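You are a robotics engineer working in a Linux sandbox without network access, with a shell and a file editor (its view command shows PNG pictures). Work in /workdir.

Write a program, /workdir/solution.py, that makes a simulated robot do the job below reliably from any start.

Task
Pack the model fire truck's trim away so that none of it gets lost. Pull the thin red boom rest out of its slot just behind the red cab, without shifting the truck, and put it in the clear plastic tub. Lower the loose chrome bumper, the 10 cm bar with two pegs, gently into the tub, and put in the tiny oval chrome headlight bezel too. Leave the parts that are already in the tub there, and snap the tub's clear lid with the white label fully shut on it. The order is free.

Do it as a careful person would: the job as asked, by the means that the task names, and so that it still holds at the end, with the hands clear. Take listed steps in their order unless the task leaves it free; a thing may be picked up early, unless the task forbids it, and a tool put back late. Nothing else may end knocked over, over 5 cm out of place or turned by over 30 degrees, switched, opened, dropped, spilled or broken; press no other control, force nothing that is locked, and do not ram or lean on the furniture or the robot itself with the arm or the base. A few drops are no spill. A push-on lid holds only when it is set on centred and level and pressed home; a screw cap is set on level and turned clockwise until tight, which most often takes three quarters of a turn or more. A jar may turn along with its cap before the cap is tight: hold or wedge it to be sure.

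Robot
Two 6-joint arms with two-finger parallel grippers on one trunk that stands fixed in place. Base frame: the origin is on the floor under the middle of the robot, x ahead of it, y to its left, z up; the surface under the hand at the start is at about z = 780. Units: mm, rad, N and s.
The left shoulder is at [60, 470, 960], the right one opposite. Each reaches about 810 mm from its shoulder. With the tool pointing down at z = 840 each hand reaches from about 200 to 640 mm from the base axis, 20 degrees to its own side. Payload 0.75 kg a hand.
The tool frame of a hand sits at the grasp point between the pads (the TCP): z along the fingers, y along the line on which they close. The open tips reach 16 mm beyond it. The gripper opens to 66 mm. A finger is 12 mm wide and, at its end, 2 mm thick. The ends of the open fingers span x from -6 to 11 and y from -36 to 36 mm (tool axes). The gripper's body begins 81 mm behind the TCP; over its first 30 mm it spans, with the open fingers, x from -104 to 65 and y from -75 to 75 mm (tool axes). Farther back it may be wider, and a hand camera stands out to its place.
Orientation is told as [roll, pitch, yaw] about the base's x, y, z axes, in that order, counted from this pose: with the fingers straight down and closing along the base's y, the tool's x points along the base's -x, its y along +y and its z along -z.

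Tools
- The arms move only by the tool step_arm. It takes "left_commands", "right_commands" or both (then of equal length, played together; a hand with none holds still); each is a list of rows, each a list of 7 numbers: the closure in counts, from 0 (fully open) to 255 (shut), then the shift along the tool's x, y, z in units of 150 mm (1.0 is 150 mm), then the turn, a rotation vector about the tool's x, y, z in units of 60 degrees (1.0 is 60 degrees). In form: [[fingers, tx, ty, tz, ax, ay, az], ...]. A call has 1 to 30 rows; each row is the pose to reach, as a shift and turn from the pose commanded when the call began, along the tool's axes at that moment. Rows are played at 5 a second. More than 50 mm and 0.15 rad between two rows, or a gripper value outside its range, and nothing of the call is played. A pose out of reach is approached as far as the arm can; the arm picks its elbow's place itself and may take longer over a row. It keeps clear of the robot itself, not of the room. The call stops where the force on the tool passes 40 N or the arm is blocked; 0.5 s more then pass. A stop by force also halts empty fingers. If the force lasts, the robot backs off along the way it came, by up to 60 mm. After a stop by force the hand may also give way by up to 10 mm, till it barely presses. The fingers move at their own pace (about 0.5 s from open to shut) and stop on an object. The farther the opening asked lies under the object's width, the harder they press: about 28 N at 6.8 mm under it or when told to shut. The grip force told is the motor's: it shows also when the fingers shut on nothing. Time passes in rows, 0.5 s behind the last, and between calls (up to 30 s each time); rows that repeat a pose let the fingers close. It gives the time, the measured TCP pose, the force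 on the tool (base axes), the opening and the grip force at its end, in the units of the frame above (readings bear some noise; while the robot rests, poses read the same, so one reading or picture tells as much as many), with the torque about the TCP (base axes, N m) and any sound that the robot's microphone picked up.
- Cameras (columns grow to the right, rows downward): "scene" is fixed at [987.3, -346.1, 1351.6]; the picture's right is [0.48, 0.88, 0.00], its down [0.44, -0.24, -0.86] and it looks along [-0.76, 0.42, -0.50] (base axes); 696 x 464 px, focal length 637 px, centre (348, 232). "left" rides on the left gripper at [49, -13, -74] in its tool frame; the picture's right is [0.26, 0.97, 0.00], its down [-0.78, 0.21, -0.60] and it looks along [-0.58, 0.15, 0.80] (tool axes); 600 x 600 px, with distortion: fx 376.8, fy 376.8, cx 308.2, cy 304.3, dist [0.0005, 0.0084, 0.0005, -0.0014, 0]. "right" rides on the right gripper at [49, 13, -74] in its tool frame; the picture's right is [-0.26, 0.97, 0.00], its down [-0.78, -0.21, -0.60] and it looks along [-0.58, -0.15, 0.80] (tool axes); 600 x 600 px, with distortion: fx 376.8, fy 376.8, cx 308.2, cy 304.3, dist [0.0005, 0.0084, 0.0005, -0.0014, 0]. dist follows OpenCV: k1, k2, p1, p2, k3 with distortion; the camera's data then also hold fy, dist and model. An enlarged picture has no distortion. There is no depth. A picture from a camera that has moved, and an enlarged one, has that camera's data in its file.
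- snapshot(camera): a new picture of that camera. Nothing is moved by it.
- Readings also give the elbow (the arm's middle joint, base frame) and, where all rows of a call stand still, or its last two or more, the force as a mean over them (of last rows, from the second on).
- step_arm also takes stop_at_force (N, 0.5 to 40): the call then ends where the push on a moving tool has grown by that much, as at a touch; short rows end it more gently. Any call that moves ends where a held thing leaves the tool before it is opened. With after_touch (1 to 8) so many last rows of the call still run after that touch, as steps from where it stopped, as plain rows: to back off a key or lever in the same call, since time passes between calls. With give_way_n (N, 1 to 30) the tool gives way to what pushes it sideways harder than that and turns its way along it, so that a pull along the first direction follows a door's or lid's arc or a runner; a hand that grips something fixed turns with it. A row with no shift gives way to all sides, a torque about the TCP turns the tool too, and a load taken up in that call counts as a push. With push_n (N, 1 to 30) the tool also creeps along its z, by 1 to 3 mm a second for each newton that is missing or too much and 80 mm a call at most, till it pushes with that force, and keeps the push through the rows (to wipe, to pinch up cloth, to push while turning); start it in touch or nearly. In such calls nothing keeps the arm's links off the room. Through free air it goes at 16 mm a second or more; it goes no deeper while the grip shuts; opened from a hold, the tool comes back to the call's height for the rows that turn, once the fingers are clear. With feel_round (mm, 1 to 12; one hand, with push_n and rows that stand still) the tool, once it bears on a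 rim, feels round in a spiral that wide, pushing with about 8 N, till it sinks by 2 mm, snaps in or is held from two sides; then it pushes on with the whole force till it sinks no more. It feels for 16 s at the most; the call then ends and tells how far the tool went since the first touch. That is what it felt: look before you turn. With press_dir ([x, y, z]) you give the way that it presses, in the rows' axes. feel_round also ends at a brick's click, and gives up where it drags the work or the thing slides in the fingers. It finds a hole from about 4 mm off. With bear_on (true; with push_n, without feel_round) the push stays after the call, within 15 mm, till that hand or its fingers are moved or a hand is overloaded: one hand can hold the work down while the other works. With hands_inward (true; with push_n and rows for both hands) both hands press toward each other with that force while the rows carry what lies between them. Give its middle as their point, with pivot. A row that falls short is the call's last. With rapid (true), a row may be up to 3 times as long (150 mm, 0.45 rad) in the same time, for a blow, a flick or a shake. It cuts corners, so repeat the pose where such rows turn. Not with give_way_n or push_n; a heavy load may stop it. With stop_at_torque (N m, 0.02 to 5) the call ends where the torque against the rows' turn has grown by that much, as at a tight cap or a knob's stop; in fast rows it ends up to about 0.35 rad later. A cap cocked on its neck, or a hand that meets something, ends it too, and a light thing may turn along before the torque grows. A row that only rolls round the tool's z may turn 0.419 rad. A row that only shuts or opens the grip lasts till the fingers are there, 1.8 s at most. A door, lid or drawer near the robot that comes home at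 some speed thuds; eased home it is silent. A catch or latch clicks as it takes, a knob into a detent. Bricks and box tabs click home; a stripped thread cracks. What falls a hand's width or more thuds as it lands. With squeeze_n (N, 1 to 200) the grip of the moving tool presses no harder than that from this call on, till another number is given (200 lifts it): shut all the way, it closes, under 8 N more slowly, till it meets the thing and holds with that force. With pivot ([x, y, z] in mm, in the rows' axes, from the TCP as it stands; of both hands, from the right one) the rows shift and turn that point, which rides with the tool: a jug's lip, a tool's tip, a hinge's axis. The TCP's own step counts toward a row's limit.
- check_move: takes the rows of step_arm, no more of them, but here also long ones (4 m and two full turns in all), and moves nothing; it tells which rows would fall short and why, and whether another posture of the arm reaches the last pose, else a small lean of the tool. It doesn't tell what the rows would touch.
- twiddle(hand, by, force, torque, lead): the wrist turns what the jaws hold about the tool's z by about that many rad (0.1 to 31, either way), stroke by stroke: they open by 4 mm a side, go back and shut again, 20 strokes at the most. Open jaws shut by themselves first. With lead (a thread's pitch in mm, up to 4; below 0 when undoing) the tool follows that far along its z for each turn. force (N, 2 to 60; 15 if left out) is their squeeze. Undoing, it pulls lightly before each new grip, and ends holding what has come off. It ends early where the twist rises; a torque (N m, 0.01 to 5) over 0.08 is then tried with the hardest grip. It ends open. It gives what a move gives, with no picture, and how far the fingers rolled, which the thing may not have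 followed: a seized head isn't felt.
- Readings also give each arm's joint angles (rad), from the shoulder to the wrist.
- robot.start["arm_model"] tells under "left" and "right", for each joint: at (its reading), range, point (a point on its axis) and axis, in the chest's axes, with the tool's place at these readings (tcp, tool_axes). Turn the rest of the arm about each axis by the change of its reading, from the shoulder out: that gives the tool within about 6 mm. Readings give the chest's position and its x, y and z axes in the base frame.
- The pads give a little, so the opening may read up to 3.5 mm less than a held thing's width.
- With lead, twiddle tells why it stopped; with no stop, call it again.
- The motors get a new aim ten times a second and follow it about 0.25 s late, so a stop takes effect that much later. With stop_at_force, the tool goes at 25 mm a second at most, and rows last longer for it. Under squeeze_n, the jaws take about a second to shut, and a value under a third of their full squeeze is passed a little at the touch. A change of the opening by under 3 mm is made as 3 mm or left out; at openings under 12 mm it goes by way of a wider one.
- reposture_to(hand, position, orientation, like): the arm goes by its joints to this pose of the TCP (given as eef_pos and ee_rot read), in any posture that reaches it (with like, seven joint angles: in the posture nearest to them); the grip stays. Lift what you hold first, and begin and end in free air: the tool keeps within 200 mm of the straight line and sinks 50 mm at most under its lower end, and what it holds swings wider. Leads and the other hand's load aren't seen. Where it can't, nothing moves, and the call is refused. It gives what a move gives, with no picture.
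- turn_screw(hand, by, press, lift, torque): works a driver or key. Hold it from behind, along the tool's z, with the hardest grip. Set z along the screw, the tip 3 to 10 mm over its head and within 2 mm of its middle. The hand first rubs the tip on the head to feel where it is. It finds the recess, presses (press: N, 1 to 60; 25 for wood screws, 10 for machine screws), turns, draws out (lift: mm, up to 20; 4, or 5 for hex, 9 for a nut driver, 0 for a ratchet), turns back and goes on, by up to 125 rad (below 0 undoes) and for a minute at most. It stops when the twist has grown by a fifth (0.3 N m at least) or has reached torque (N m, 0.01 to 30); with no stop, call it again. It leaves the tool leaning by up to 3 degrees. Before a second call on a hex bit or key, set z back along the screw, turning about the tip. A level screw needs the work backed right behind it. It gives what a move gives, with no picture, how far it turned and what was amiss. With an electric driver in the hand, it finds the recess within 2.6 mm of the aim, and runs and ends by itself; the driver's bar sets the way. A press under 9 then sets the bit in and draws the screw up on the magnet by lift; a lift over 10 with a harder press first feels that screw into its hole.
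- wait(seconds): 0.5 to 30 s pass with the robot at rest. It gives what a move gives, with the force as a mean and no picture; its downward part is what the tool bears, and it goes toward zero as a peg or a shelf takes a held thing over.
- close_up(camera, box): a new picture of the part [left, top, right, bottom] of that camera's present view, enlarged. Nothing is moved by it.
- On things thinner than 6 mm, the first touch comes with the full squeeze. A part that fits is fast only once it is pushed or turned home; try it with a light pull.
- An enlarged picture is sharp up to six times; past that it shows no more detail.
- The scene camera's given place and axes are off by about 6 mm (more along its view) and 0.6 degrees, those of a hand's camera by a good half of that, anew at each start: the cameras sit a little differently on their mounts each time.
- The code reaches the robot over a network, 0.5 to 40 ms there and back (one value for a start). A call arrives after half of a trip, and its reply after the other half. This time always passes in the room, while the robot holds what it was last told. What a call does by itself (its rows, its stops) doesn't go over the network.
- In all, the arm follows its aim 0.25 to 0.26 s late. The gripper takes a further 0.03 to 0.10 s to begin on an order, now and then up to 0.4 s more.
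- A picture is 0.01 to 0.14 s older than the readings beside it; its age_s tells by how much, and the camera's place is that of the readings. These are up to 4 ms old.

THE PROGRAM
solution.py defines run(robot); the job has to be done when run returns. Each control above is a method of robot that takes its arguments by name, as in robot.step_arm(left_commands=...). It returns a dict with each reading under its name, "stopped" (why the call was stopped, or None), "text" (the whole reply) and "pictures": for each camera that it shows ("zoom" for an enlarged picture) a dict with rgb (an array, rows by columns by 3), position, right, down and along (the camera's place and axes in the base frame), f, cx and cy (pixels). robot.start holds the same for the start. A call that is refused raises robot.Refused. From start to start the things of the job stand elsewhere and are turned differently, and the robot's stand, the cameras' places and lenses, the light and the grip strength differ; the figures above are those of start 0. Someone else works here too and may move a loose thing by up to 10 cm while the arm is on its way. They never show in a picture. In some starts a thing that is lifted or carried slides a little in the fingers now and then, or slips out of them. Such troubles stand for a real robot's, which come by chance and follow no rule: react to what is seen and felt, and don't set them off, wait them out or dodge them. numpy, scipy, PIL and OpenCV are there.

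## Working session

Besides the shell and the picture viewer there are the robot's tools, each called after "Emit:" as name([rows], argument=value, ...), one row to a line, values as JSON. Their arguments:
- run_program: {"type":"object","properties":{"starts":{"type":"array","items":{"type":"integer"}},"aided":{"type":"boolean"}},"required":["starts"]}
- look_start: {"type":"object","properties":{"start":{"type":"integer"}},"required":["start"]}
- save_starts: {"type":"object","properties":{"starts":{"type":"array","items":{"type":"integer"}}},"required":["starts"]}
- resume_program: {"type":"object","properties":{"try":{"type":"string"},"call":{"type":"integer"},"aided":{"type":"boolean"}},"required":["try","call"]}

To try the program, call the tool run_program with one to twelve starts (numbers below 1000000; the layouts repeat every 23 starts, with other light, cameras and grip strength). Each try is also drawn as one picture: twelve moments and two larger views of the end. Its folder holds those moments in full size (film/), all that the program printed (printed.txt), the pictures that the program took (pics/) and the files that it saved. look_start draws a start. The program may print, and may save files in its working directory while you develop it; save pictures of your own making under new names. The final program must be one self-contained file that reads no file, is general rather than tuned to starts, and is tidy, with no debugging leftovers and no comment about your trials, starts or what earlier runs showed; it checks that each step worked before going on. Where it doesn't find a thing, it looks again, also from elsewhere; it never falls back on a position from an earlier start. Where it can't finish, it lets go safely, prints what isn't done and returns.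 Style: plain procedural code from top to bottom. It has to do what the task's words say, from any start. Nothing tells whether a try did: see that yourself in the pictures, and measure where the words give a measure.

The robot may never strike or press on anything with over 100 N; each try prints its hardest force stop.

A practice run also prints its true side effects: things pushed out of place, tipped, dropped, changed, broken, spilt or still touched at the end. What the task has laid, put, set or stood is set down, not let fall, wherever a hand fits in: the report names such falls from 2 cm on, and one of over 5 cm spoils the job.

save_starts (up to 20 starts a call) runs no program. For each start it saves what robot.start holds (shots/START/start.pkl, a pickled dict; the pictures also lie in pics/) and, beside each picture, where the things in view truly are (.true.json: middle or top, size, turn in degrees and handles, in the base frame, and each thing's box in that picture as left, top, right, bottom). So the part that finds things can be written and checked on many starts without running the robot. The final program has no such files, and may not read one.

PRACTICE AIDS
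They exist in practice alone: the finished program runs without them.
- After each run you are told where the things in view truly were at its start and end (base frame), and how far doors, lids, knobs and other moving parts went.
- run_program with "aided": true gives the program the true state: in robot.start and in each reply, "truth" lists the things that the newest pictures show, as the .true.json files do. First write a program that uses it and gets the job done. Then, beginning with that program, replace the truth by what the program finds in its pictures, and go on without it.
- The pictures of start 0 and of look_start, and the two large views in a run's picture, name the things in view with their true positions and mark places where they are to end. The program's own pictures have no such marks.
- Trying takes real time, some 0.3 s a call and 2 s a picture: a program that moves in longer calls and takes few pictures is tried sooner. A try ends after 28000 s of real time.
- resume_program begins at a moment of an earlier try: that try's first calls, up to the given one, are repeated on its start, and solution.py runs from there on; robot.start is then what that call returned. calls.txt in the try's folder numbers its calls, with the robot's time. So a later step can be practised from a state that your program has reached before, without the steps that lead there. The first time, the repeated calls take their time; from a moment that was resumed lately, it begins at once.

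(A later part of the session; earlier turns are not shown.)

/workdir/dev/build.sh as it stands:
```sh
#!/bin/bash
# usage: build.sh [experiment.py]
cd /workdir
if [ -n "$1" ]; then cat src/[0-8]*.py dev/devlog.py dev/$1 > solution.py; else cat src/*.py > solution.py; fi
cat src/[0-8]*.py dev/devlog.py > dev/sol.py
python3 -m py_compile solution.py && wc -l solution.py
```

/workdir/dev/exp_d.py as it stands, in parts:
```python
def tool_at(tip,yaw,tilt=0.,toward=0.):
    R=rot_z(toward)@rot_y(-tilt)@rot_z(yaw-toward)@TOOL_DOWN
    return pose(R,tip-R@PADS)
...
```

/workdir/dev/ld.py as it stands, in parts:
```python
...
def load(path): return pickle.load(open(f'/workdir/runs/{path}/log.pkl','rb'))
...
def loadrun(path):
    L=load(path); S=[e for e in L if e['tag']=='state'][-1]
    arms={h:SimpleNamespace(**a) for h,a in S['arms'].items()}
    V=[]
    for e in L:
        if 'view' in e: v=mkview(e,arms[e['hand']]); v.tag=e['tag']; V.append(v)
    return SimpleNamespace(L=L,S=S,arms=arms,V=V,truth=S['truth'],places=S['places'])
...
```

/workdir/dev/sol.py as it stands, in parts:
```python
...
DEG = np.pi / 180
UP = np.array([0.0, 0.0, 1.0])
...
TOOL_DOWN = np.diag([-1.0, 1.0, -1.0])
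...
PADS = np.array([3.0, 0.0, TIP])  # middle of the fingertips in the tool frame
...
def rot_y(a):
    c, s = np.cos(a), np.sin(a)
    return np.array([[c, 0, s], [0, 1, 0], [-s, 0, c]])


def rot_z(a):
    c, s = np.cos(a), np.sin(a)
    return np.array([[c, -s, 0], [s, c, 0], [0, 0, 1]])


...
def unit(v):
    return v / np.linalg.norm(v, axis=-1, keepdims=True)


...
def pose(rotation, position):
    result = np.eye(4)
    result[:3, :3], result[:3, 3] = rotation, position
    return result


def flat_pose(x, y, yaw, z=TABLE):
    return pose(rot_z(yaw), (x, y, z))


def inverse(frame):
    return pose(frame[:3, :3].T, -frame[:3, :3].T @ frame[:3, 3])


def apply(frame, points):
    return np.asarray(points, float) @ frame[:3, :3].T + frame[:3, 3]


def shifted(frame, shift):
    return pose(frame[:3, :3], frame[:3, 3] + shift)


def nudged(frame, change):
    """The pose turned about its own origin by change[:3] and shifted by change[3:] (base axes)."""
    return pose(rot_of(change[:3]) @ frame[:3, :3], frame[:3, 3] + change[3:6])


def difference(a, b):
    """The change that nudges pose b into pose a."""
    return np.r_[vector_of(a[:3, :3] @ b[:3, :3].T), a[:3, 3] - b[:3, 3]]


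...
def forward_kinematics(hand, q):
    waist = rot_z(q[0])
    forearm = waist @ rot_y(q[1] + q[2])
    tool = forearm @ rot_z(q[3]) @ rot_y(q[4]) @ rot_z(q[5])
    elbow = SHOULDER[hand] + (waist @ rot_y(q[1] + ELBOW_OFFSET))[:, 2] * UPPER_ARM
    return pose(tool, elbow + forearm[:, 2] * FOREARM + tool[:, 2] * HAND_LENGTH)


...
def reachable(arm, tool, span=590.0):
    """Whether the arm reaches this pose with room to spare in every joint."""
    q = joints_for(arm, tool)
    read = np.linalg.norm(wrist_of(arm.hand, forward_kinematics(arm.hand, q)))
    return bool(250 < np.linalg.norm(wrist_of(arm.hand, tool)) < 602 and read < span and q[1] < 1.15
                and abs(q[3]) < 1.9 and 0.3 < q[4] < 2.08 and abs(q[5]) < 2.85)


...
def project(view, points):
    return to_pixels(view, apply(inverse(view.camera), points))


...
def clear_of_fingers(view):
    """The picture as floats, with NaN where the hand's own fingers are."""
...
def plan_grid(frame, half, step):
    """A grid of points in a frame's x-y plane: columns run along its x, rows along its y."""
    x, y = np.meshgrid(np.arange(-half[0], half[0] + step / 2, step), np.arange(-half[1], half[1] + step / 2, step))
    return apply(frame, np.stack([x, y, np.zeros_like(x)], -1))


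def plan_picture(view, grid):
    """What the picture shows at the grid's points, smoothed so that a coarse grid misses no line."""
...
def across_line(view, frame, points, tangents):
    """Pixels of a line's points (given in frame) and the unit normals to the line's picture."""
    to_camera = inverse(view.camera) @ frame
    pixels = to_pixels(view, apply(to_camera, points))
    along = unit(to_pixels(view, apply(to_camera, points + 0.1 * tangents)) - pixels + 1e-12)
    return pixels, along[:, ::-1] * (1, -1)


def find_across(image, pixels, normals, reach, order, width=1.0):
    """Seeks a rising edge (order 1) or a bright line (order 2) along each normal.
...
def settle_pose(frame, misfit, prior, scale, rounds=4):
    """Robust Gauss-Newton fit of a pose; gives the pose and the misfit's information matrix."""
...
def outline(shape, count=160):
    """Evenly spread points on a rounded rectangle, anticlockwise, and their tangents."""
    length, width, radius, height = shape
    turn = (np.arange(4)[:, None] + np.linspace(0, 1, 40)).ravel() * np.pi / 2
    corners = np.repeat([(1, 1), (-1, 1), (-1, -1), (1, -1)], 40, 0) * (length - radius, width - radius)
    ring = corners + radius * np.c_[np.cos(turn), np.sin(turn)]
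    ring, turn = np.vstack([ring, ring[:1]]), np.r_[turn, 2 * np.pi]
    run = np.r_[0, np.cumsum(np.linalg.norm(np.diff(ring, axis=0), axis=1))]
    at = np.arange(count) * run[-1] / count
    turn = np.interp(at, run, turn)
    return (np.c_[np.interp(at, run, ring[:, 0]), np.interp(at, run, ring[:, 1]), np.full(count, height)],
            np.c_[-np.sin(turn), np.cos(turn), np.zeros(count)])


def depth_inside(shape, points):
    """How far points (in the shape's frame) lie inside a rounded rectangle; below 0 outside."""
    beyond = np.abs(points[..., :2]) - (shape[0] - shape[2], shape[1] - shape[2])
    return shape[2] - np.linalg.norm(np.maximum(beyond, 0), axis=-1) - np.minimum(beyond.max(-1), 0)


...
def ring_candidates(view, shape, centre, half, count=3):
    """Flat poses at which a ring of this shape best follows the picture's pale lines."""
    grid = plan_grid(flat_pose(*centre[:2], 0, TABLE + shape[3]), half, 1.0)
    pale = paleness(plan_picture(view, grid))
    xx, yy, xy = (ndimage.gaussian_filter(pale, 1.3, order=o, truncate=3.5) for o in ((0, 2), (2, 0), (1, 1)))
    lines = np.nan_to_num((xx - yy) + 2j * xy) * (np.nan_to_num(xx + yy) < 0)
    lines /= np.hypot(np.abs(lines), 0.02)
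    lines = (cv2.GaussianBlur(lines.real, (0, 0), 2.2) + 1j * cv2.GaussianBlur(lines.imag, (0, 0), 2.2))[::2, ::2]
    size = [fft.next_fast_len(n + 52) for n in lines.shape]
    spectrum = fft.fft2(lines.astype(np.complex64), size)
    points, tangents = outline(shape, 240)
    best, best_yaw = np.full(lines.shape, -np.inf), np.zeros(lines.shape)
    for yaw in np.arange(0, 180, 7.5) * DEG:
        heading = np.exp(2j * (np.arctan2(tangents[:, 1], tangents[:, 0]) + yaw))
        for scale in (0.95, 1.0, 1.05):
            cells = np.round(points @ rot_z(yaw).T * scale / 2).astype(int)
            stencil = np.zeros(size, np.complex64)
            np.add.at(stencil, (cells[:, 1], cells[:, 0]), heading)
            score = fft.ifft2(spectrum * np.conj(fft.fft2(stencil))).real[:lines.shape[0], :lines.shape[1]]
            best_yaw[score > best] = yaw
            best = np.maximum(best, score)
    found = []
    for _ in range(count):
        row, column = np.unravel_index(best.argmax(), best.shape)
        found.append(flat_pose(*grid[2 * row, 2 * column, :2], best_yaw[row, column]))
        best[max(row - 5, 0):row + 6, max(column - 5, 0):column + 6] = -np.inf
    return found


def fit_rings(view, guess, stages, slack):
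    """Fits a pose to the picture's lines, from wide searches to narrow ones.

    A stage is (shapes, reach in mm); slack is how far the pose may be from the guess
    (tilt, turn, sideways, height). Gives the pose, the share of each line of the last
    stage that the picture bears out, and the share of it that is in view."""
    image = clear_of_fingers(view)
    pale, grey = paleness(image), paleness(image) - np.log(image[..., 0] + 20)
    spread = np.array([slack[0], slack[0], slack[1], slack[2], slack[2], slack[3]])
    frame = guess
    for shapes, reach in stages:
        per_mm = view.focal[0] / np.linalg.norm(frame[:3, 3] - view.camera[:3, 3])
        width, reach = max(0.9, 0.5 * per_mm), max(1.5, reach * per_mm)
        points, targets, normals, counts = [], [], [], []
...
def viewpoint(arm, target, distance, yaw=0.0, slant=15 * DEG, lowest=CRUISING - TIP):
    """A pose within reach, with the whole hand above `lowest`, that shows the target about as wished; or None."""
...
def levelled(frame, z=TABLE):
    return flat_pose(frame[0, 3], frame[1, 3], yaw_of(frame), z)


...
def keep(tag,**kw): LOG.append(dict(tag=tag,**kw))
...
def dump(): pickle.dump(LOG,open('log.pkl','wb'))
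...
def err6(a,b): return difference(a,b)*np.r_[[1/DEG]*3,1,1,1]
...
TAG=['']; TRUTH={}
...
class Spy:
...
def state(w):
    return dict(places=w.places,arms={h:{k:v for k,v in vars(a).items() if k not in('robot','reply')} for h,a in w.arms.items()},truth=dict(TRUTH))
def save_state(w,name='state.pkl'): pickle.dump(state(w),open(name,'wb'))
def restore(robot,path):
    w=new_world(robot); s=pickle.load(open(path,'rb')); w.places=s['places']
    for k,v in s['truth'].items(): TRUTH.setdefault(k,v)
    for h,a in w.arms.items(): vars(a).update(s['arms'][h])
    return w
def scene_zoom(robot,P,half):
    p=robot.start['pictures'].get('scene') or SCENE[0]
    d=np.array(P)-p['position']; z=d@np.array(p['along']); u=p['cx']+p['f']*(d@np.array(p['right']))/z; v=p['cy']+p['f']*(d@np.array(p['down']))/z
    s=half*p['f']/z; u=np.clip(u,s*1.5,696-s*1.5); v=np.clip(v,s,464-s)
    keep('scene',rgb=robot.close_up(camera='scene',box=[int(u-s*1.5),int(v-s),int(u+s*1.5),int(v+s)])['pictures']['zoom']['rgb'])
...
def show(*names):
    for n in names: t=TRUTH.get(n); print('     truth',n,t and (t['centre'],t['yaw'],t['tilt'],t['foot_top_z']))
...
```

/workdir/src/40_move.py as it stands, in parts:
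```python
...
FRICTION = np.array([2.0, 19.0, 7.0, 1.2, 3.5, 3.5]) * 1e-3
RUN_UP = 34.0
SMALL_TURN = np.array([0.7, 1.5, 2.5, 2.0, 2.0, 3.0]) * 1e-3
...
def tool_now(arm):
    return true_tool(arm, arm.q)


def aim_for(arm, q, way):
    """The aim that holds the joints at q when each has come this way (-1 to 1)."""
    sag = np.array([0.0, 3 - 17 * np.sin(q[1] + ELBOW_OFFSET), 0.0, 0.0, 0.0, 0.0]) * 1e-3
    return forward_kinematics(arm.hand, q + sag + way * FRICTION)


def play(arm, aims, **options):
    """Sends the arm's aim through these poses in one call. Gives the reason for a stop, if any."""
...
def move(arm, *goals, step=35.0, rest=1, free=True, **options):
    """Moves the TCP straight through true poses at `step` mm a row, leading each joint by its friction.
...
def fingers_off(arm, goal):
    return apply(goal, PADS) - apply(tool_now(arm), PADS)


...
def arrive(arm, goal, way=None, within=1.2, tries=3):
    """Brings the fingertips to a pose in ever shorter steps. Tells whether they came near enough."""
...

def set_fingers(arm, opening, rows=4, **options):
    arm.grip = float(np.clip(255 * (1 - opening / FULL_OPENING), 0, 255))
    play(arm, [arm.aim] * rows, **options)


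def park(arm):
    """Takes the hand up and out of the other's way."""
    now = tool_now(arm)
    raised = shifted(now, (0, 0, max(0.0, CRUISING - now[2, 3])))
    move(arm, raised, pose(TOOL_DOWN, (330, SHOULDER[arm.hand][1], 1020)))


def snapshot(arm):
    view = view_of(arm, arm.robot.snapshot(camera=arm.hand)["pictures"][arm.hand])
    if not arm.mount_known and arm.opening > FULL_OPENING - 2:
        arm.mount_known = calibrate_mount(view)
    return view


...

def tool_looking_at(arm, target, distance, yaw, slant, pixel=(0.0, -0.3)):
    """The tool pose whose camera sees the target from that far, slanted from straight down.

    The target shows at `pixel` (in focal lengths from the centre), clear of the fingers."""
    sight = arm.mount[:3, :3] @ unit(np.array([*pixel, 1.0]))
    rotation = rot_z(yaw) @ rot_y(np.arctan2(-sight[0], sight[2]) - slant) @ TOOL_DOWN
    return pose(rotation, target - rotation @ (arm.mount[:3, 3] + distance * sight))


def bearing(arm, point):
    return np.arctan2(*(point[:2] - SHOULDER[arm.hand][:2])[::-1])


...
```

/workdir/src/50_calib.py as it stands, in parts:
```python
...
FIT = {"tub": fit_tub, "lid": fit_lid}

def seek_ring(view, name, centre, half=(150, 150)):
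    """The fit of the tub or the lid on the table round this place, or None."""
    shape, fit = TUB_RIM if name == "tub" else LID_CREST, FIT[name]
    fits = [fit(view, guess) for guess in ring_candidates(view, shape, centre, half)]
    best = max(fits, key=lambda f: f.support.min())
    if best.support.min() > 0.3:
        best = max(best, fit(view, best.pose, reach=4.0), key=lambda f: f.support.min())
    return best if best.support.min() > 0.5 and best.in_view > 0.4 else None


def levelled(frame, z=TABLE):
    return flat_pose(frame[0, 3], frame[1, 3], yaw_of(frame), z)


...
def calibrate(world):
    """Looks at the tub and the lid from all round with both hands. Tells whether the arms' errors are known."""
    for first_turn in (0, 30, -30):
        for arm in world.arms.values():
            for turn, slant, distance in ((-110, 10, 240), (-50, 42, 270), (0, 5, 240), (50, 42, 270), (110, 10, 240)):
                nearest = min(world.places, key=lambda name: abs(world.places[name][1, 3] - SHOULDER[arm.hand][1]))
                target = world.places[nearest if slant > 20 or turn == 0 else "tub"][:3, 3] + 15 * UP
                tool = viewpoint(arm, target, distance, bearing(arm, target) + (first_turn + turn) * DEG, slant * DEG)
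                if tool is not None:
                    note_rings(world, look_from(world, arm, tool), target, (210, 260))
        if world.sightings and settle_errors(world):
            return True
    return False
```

```bash
cd /workdir; cat > src/30_rim.py <<'EOF'


# ---------------------------------------------------------------- the clear tub and its lid
# Both show as pale lines on the wood: rounded rectangles of (half length, half width,
# corner radius, height). Their frames lie in their undersides, with x along the length.

TUB_RIM, TUB_FLOOR = (91.0, 63.1, 49.2, 49.2), (81.9, 54.0, 40.2, 1.0)
LID_PANEL, LID_CREST = (85.1, 57.2, 43.4, 1.0), (88.1, 60.2, 46.5, 7.0)
LABEL = np.array([(-48.9, -43.3), (-45.3, -45.0), (-41.8, -45.1), (-15.1, -40.7), (17.3, -38.3), (25.3, -38.2),
                  (51.5, -40.0), (56.1, -39.7), (59.8, -38.0), (62.0, -35.7), (63.3, -32.7), (63.7, -30.3),
                  (61.7, 11.0), (61.0, 15.4), (59.5, 17.7), (57.9, 19.2), (55.7, 20.2), (53.0, 20.5),
                  (-34.0, 16.5), (-37.2, 16.0), (-40.5, 13.7), (-42.3, 9.7), (-47.7, -18.2), (-52.2, -33.0),
                  (-52.5, -37.0), (-51.5, -40.4)])
HALF_TURN = flat_pose(0, 0, np.pi, 0)


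def along_polygon(corners, height, count=160):
    """Evenly spread points on a closed polygon, and their tangents."""
    ring = np.vstack([corners, corners[:1]])
    run = np.r_[0, np.cumsum(np.linalg.norm(np.diff(ring, axis=0), axis=1))]
    at = np.arange(count) * run[-1] / count
    before, points, after = (np.c_[np.interp((at + k) % run[-1], run, ring[:, 0]),
                                   np.interp((at + k) % run[-1], run, ring[:, 1]), np.full(count, height)]
                             for k in (-1, 0, 1))
    return points, unit(after - before)


def outline(shape, count=160):
    """Evenly spread points on a rounded rectangle, anticlockwise, and their tangents."""
    length, width, radius, height = shape
    turn = (np.arange(4)[:, None] + np.linspace(0, 1, 40)).ravel() * np.pi / 2
    corners = np.repeat([(1, 1), (-1, 1), (-1, -1), (1, -1)], 40, 0) * (length - radius, width - radius)
    return along_polygon(corners + radius * np.c_[np.cos(turn), np.sin(turn)], height, count)


def depth_inside(shape, points):
    """How far points (in the shape's frame) lie inside a rounded rectangle; below 0 outside."""
    beyond = np.abs(points[..., :2]) - (shape[0] - shape[2], shape[1] - shape[2])
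    return shape[2] - np.linalg.norm(np.maximum(beyond, 0), axis=-1) - np.minimum(beyond.max(-1), 0)


def paleness(image):
    return np.log(image[..., 2] + 20)


def ring_candidates(view, shape, centre, half, count=3):
    """Flat poses at which a ring of this shape best follows the picture's pale lines."""
    grid = plan_grid(flat_pose(*centre[:2], 0, centre[2] + shape[3]), half, 1.0)
    pale = paleness(plan_picture(view, grid))
    xx, yy, xy = (ndimage.gaussian_filter(pale, 1.3, order=o, truncate=3.5) for o in ((0, 2), (2, 0), (1, 1)))
    lines = np.nan_to_num((xx - yy) + 2j * xy) * (np.nan_to_num(xx + yy) < 0)
    lines /= np.hypot(np.abs(lines), 0.02)
    lines = (cv2.GaussianBlur(lines.real, (0, 0), 2.2) + 1j * cv2.GaussianBlur(lines.imag, (0, 0), 2.2))[::2, ::2]
    size = [fft.next_fast_len(n + 52) for n in lines.shape]
    spectrum = fft.fft2(lines.astype(np.complex64), size)
    points, tangents = outline(shape, 240)
    best, best_yaw = np.full(lines.shape, -np.inf), np.zeros(lines.shape)
    for yaw in np.arange(0, 180, 7.5) * DEG:
        heading = np.exp(2j * (np.arctan2(tangents[:, 1], tangents[:, 0]) + yaw))
        for scale in (0.95, 1.0, 1.05):
            cells = np.round(points @ rot_z(yaw).T * scale / 2).astype(int)
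            stencil = np.zeros(size, np.complex64)
            np.add.at(stencil, (cells[:, 1], cells[:, 0]), heading)
            score = fft.ifft2(spectrum * np.conj(fft.fft2(stencil))).real[:lines.shape[0], :lines.shape[1]]
            best_yaw[score > best] = yaw
            best = np.maximum(best, score)
    found = []
    for _ in range(count):
        row, column = np.unravel_index(best.argmax(), best.shape)
        found.append(flat_pose(*grid[2 * row, 2 * column, :2], best_yaw[row, column], centre[2]))
        best[max(row - 5, 0):row + 6, max(column - 5, 0):column + 6] = -np.inf
    return found


def pale_line(shape):
    return (*outline(shape), 2, 0.012)


def fit_lines(view, guess, stages, slack):
    """Fits a pose to the picture's lines, from wide searches to narrow ones.

    A stage is (lines, reach in mm), and a line is (points, tangents, order, least strength).
    slack is how far the pose may be from the guess (tilt, turn, sideways, height). Gives the
    pose, the share of each last line that the picture bears out, and the share in view."""
    pale = paleness(clear_of_fingers(view))
    spread = np.array([slack[0], slack[0], slack[1], slack[2], slack[2], slack[3]])
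    frame = guess
    for lines, reach in stages:
        per_mm = view.focal[0] / np.linalg.norm(frame[:3, 3] - view.camera[:3, 3])
        width, reach = max(0.9, 0.5 * per_mm), max(1.5, reach * per_mm)
        points, targets, normals, counts = [], [], [], []
        for ring, tangents, order, least in lines:
            pixels, across = across_line(view, frame, ring, tangents)
            found, strength, seen = find_across(pale, pixels, across, reach, order, width)
            good = strength > least
            points.append(ring[good]), targets.append(found[good]), normals.append(across[good])
            counts.append((good.sum(), seen.sum()))
        points, targets, normals = np.vstack(points), np.vstack(targets), np.vstack(normals)
        if len(points) < 25:
            return SimpleNamespace(pose=guess, support=np.zeros(len(stages[-1][0])), in_view=0.0, information=None)

        def misfit(trial):
            return ((project(view, apply(trial, points)) - targets) * normals).sum(1)

        frame, information = settle_pose(frame, misfit, lambda trial: difference(trial, guess) / spread,
                                         max(0.3, reach / 5))
    close = np.split(np.abs(misfit(frame)) < 0.5 * width + 0.1, np.cumsum([c[0] for c in counts])[:-1])
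    return SimpleNamespace(pose=frame, information=information, in_view=np.mean([c[1] for c in counts]) / 160,
                           support=np.array([c.sum() / max(n[1], 40) for c, n in zip(close, counts)]))


LOOSE = (3 * DEG, 10 * DEG, 15.0, 12.0)
LYING = (0.4 * DEG, 10 * DEG, 15.0, 1.0)


def fit_tub(view, guess, slack=LOOSE, reach=8.0):
    rim = [pale_line(TUB_RIM)]
    both = rim + [pale_line(TUB_FLOOR)]
    stages = [(rim, reach), (rim, reach / 2), (rim, 2.0), (both, 3.0), (both, 1.5), (both, 1.0)]
    return fit_lines(view, guess, stages, slack)


def fit_lid(view, guess, slack=LOOSE, reach=10.0):
    label = [(*along_polygon(LABEL, 1.0), 1, 0.04)]
    both = label + [pale_line(LID_PANEL)]
    stages = [(label, reach), (label, reach / 2), (label, 2.5), (label, 1.5), (both, 2.0), (both, 1.3), (both, 1.0)]
    return fit_lines(view, guess, stages, slack)
EOF
python3 - <<'EOF'
p='/workdir/src/50_calib.py'; s=open(p).read()
a=s.index('def seek_ring'); b=s.index('def levelled')
s=s[:a]+'''def seek_ring(view, name, centre, half=(150, 150), slack=LOOSE):
    """The fit of the tub or the lid round this place and at about its height, or None."""
    guesses = ring_candidates(view, TUB_RIM if name == "tub" else LID_CREST, centre, half)
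    if name == "lid":
        guesses += [guess @ HALF_TURN for guess in guesses]
    best = max((FIT[name](view, guess, slack) for guess in guesses), key=lambda fit: fit.support.min())
    if best.support.min() > 0.3:
        best = max(best, FIT[name](view, best.pose, slack, 4.0), key=lambda fit: fit.support.min())
    return best if best.support.min() > 0.5 and best.in_view > 0.4 else None


'''+s[b:]
s=s.replace("target = world.places[nearest if slant > 20 or turn == 0 else \"tub\"][:3, 3] + 15 * UP","target = world.places[nearest if slant > 20 or turn == 0 else \"tub\"][:3, 3]")
s=s.replace("tool = viewpoint(arm, target, distance, bearing","tool = viewpoint(arm, target + 15 * UP, distance, bearing")
open(p,'w').write(s)
EOF
dev/build.sh exp_e.py; cd dev; cat > t15.py <<'EOF'
from ld import *
out,ALL=pickle.load(open('lab.pkl','rb'))
E=[];S=[]
for r,v,F in ALL:
    f=seek_ring(v,'lid',np.array([380,-350 if r=='009_start10' else -140,780]),(130,130))
    if f is None: print('none',r); continue
    E.append(err6(f.pose,F)); S.append(f.support)
print(np.median(E,0),np.std(E,0),np.percentile(S,[0,10,50],axis=0))
R=loadrun('018_start0'); tub=R.places['tub']@HALF_TURN
for v,z in zip(R.V[1:],(53,50,50,49,49,49)):
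    t=fit_tub(v,tub,LYING,3) if z!=49 else seek_ring(v,'tub',tub[:3,3],(60,60),LYING); f=fit_lid(v,shifted(tub,(0,0,z)))
    print('tub',t and (err6(t.pose,tub),t.support),'lid',err6(f.pose,tub),f.support)
EOF
python3 t15.py
```

```text
836 solution.py
none 007_start4
[-0.07 -0.05  0.02 -0.04  0.01  0.03] [0.35 0.19 0.17 0.53 0.86 1.1 ] [[0.84 0.74]
 [0.95 0.86]
 [1.   0.98]]
tub (array([ 0.32, -0.05,  0.  , -0.75,  0.92,  0.01]), array([0.61, 0.71])) lid [ 0.4   0.12  0.48  1.5  -0.42 52.98] [1.   0.52]
tub (array([ 0.37, -0.19,  0.07, -0.64,  1.02,  0.17]), array([0.77, 0.7 ])) lid [ 1.3  -2.07  0.07  2.13 -0.13 49.66] [1.   0.72]
tub (array([ 0.15, -0.18,  0.14,  0.55,  2.26, -0.15]), array([0.78, 0.68])) lid [ 1.21 -1.71  0.34  3.86  3.04 49.12] [0.99 0.72]
tub None lid [ 0.32 -1.31  0.61  2.83  2.68 48.74] [0.84 0.68]
tub None lid [ 2.02 -0.89  1.36 -9.71 11.81 60.6 ] [0.19 0.14]
tub None lid [  4.65  -0.53   2.13 -10.5   15.72  65.2 ] [0.25 0.2 ]
```

```bash
cd /workdir; python3 - <<'EOF'
p='src/40_move.py'; s=open(p).read()
s=s.replace('''def set_fingers''','''def bear_down(arm, q, force, rows=4):
    """Leans the fingertips straight down on what they touch at q, by loading each joint for that force alone."""
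    heights = [apply(forward_kinematics(arm.hand, q + 1e-4 * turn), PADS)[2] for turn in np.vstack([np.zeros(6), np.eye(6)])]
    turns = -force * (np.array(heights[1:]) - heights[0]) / 1e-4 / STIFFNESS
    arm.way = np.clip(turns / (4 * SMALL_TURN), -1, 1)
    start = arm.aim
    change = difference(aim_for(arm, q + turns, arm.way), start)
    return play(arm, [nudged(start, change * min(k / rows, 1)) for k in range(1, rows + 3)])


def set_fingers''',1)
s=s.replace('''RUN_UP =''','''STIFFNESS = np.array([43.0, 265.0, 227.0, 10.4, 37.0, 10.4]) * 1e3     # N mm per rad
RUN_UP =''',1)
s=s.replace('''def tool_looking_at''','''def tool_at(tip, yaw, lean=0.0, toward=0.0):
    """The tool pose with the fingertips at `tip`, closing across `yaw`, and pointing `lean` off straight down."""
    rotation = rot_z(toward) @ rot_y(-lean) @ rot_z(yaw - toward) @ TOOL_DOWN
    return pose(rotation, tip - rotation @ PADS)


def tool_looking_at''',1)
open(p,'w').write(s)
EOF
cat > dev/exp_e.py <<'EOF'
def run(robot):
    robot=Spy(robot); robot.start.setdefault('pictures',{}); w=restore(robot,'/workdir/runs/017_start0/state.pkl'); arm=w.arms['right']; L=w.arms['left']
    try:
        tub=w.places['tub']@HALF_TURN; held=w.places['held']
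        move(L,viewpoint(L,tub[:3,3]+30*UP,270,-1.3,40*DEG),rest=2)
        tub=levelled(fit_tub(snapshot(L),tub,LYING,3).pose)
        def look(z,s,cam=L):
            TAG[0]='left'; v=snapshot(cam); t=fit_tub(v,tub,LYING,3); f=fit_lid(v,shifted(tub,(0,0,z)))
            print(s,'tub',err6(t.pose,tub),t.support,'lid-tub',err6(f.pose,tub),f.support,round(f.in_view,2)); show('tub lid','parts tub'); return f.pose
        g=shifted(tub,(0,0,62))@inverse(held)
        move(arm,shifted(g,(0,0,25))); move(arm,g,step=8,rest=2); held=inverse(tool_now(arm))@look(62,'high')
        g=shifted(tub,(0,0,51.5))@inverse(held)
        print(arrive(arm,g),fingers_off(arm,g)); look(52,'hover'); save_state(w,'hover.pkl'); print('call',robot.n)
        for z in(49,47):
            move(arm,shifted(g,(0,0,z-51.5)),step=3,rest=2,free=False); print(z,err6(tool_now(arm)@held,tub),arm.force)
        look(46,'down')
        set_fingers(arm,14); look(46,'released'); scene_zoom(robot,tub[:3,3]+30*UP,80)
        move(arm,shifted(tool_now(arm),(0,0,30)),step=10); look(46,'clear'); set_fingers(arm,66); park(arm); park(L)
        move(arm,viewpoint(arm,tub[:3,3]+30*UP,290,1.2,45*DEG),rest=2); look(46,'right',arm)
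        set_fingers(L,0); g=tool_at(tub[:3,3]+51*UP,bearing(L,tub[:3,3])); print(reachable(L,g)); move(L,shifted(g,(0,0,60))); arrive(L,g); save_state(w); print('call',robot.n)
        move(L,shifted(g,(0,0,-4)),step=2,free=False)
        for F in range(4,44,4):
            r=bear_down(L,L.q,F); print(F,apply(tool_now(L),PADS)-tub[:3,3],L.reply['left_mean force'],r)
            if r: break
        print(L.reply['text'][-300:])
        bear_down(L,L.q,1); move(L,shifted(g,(0,0,60)),step=10); park(L); look(44,'after',arm); scene_zoom(robot,tub[:3,3]+30*UP,80)
    finally:
        keep('state',**state(w)); dump()
EOF
dev/build.sh exp_e.py
```

```text
854 solution.py
```

Emit:
resume_program(try="017_start0", call=56, aided=true)

```text
start 0: the program crashed; ended at 166 s after 38 calls; force stops 1, the hardest at 40 N; side effects: none; picture: runs/019_start0/film.png
truly, at the start (base frame, mm): boom rest middle [638.0, 53.0, 854.0], turned -89.0 degrees; parts tub middle [414.0, 41.0, 805.0], turned -124.0 degrees; chrome bumper middle [376.0, 179.0, 792.0], turned -89.0 degrees; headlight bezel middle [433.0, 264.0, 782.0], turned -26.0 degrees; roof beacon middle [419.0, 23.0, 786.0], turned -128.0 degrees; tub lid middle [380.0, -150.0, 783.0], turned -90.0 degrees; model extinguisher middle [376.0, 61.0, 785.0], turned -118.0 degrees; roof beacon middle [439.0, 48.0, 786.0], turned -128.0 degrees; model extinguisher middle [389.0, 78.0, 785.0], turned -128.0 degrees; model fire truck middle [640.0, -49.0, 824.0], turned -89.0 degrees; rear left wheel middle [608.0, -175.0, 804.0], turned to -0.0 degrees (shut 0.0, open 360.0); front left wheel middle [595.0, 104.0, 804.0], turned to -0.0 degrees (shut 0.0, open 360.0); truck cab middle [637.0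, 128.0, 841.0], turned -89.0 degrees; front right wheel middle [679.0, 106.0, 804.0], turned to -0.0 degrees (shut 0.0, open 360.0)
truly, at the end (base frame, mm): boom rest middle [638.0, 53.0, 854.0], turned -89.0 degrees; parts tub middle [415.0, 44.0, 805.0], turned -125.0 degrees; chrome bumper middle [376.0, 179.0, 792.0], turned -89.0 degrees; headlight bezel middle [433.0, 264.0, 782.0], turned -26.0 degrees; tub lid middle [415.0, 44.0, 828.0], turned -125.0 degrees; roof beacon middle [418.0, 23.0, 786.0], turned -122.0 degrees; roof beacon middle [439.0, 49.0, 786.0], turned -131.0 degrees; model extinguisher middle [377.0, 63.0, 785.0], turned -119.0 degrees; model extinguisher middle [390.0, 81.0, 785.0], turned -129.0 degrees; front left wheel middle [595.0, 104.0, 804.0], turned to -0.0 degrees (shut 0.0, open 360.0); model fire truck middle [640.0, -49.0, 824.0], turned -89.0 degrees; truck cab middle [637.0, 128.0, 841.0], turned -89.0 degrees; front right wheel middle [679.0, 106.0, 804.0], turned to -0.0 degrees (shut 0.0, open 360.0); rear left wheel middle [608.0, -175.0, 804.0], turned to -0.0 degrees (shut 0.0, open 360.0); paper towel middle [853.0, 56.0, 784.0], its own corners [[758.0, 193.0, 784.0], [743.0, -77.0, 784.0], [947.0, -86.0, 784.0], [960.0, 197.0, 783.0]], 100% lying open
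truly, parts that move: rear left wheel turns from 0 (shut) to 360 (open) degrees: -0 at the start, -0 to -0 on the way, -0 at the end; front left wheel turns from 0 (shut) to 360 (open) degrees: -0 at the start, -0 to -0 on the way, -0 at the end; front right wheel turns from 0 (shut) to 360 (open) degrees: -0 at the start, -0 to -0 on the way, -0 at the end; clothes peg leg turns from 0 (shut) to 14 (open) degrees: -0 at the start, -0 to -0 on the way, -0 at the end; clothes peg leg turns from 0 (shut) to 14 (open) degrees: -0 at the start, -0 to -0 on the way, -0 at the end; clothes peg leg turns from 0 (shut) to 14 (open) degrees: -0 at the start, -0 to -0 on the way, -0 at the end
.98
     truth tub lid ([415.0, 40.0, 843.0], -124.0, 1, [838.0, 848.0])
     truth parts tub ([414.0, 41.0, 805.0], -124.0, 0, [780.0, 830.0])
True [ 0.  -0.7  0.1]
hover tub [-0.1  0.1  1.3  0.6  0.5 -0.2] [0.5 0.4] lid-tub [ 0.1 -0.7  0.3  0.1  0.5 51.8] [1.  0.9] 0.99
     truth tub lid ([415.0, 41.0, 835.0], -124.0, 1, [831.0, 840.0])
     truth parts tub ([414.0, 41.0, 805.0], -125.0, 0, [780.0, 830.0])
call 11
49 [ 0.  -0.1  0.  -0.4  0.3 49.2] [-14.9 -18.3  -0.9]
47 [-0.   0.  -0.1  0.3  0.3 48.2] [-15.3 -18.5   0.5]
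down tub [-0.3 -0.7  0.  -0.  -0.4 -0.5] [0.7 0.4] lid-tub [-0.2 -0.4 -0.1  0.7 -0.1 48.5] [1.  0.9] 1.0
     truth tub lid ([415.0, 41.0, 832.0], -124.0, 0, [828.0, 836.0])
     truth parts tub ([414.0, 41.0, 805.0], -125.0, 0, [780.0, 830.0])
released tub [-0.1 -0.7 -0.1 -0.4  0.3  0.1] [0.7 0.3] lid-tub [-0.4 -0.7 -0.1  0.6 -0.1 48. ] [1.  0.8] 1.0
     truth tub lid ([415.0, 41.0, 832.0], -124.0, 1, [827.0, 836.0])
     truth parts tub ([414.0, 41.0, 805.0], -125.0, 0, [780.0, 830.0])
clear tub [-0.1 -0.7 -0.2 -0.5  0.3  0.2] [0.7 0.3] lid-tub [-0.4 -0.7 -0.1  0.6 -0.1 48. ] [1.  0.9] 1.0
     truth tub lid ([415.0, 41.0, 832.0], -124.0, 1, [827.0, 836.0])
     truth parts tub ([414.0, 41.0, 805.0], -125.0, 0, [780.0, 830.0])
right tub [ 0.5 -1.2 -0.2 -2.5 -2.3  1.8] [0.8 0.3] lid-tub [-0.5  0.1  0.3 -1.4 -2.2 46.4] [1.  0.8] 0.93
     truth tub lid ([415.0, 41.0, 832.0], -124.0, 1, [827.0, 836.0])
     truth parts tub ([414.0, 41.0, 805.0], -125.0, 0, [780.0, 830.0])
True
call 31
4 [-0.1  0.8 49.4] [7.2, -9.47, 9.39] None
8 [-0.3  1.  49.4] [1.36, -1.79, 10.42] None
   [call 35 stopped None ['heard: snap'] ]
12 [-1.6  2.5 45.6] [14.37, -18.09, 15.85] None
16 [-1.9  2.8 45.5] [5.18, -7.4, 18.28] None
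20 [-1.8  2.9 45.4] [18.67, -23.16, 25.42] None
   [call 38 stopped stopped in row 4 (left hand): the force on the tool passed its limit at 40 N (the readings are from after the stop); the commanded pose is now the measured one [] ]
Traceback (most recent call last):
  File "solution.py", line 849, in run
    r=bear_down(L,L.q,F); print(F,apply(tool_now(L),PADS)-tub[:3,3],L.reply['left_mean force'],r)
                                                                    ~~~~~~~^^^^^^^^^^^^^^^^^^^
KeyError: 'left_mean force'
```

```bash
cd /workdir; ls; ls src dev runs | head -120; cat dev/build.sh; wc -l src/*.py
```

```text
__pycache__
dev
pics
runs
shots
solution.py
src
start0
dev:
X0.pkl
X1.pkl
build.sh
cal.pkl
devlog.py
exp_a.py
exp_b.py
exp_c.py
exp_cal.py
exp_d.py
exp_e.py
exp_fr.py
fing2.py
fingers.py
fit0.py
fit1.py
kin.py
lab.pkl
ld.py
lib0.py
m1.png
m2.png
mont.py
r18.png
r5.png
sol.py
sv.py
t1.py
t10.py
t11.py
t12.py
t13.py
t14.py
t15.py
t2.py
t3.py
t4.py
t5.py
t6.py
t7.py
t8.py
t9.py
tab.py
u.py

runs:
002_start1
004_start0
005_start18
005_start5
006_start18
007_start18
007_start28
007_start4
007_start5
008_start18
009_start0
009_start10
010_start0
011_start0
012_start0
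013_start0
014_start0
015_start0
016_start0
017_start0
018_start0
019_start0

src:
10_geom.py
20_view.py
25_hand.py
30_rim.py
40_move.py
50_calib.py
#!/bin/bash
# usage: build.sh [experiment.py]
cd /workdir
if [ -n "$1" ]; then cat src/[0-8]*.py dev/devlog.py dev/$1 > solution.py; else cat src/*.py > solution.py; fi
cat src/[0-8]*.py dev/devlog.py > dev/sol.py
python3 -m py_compile solution.py && wc -l solution.py
  137 src/10_geom.py
  124 src/20_view.py
   54 src/25_hand.py
  127 src/30_rim.py
  187 src/40_move.py
  148 src/50_calib.py
  777 total
```

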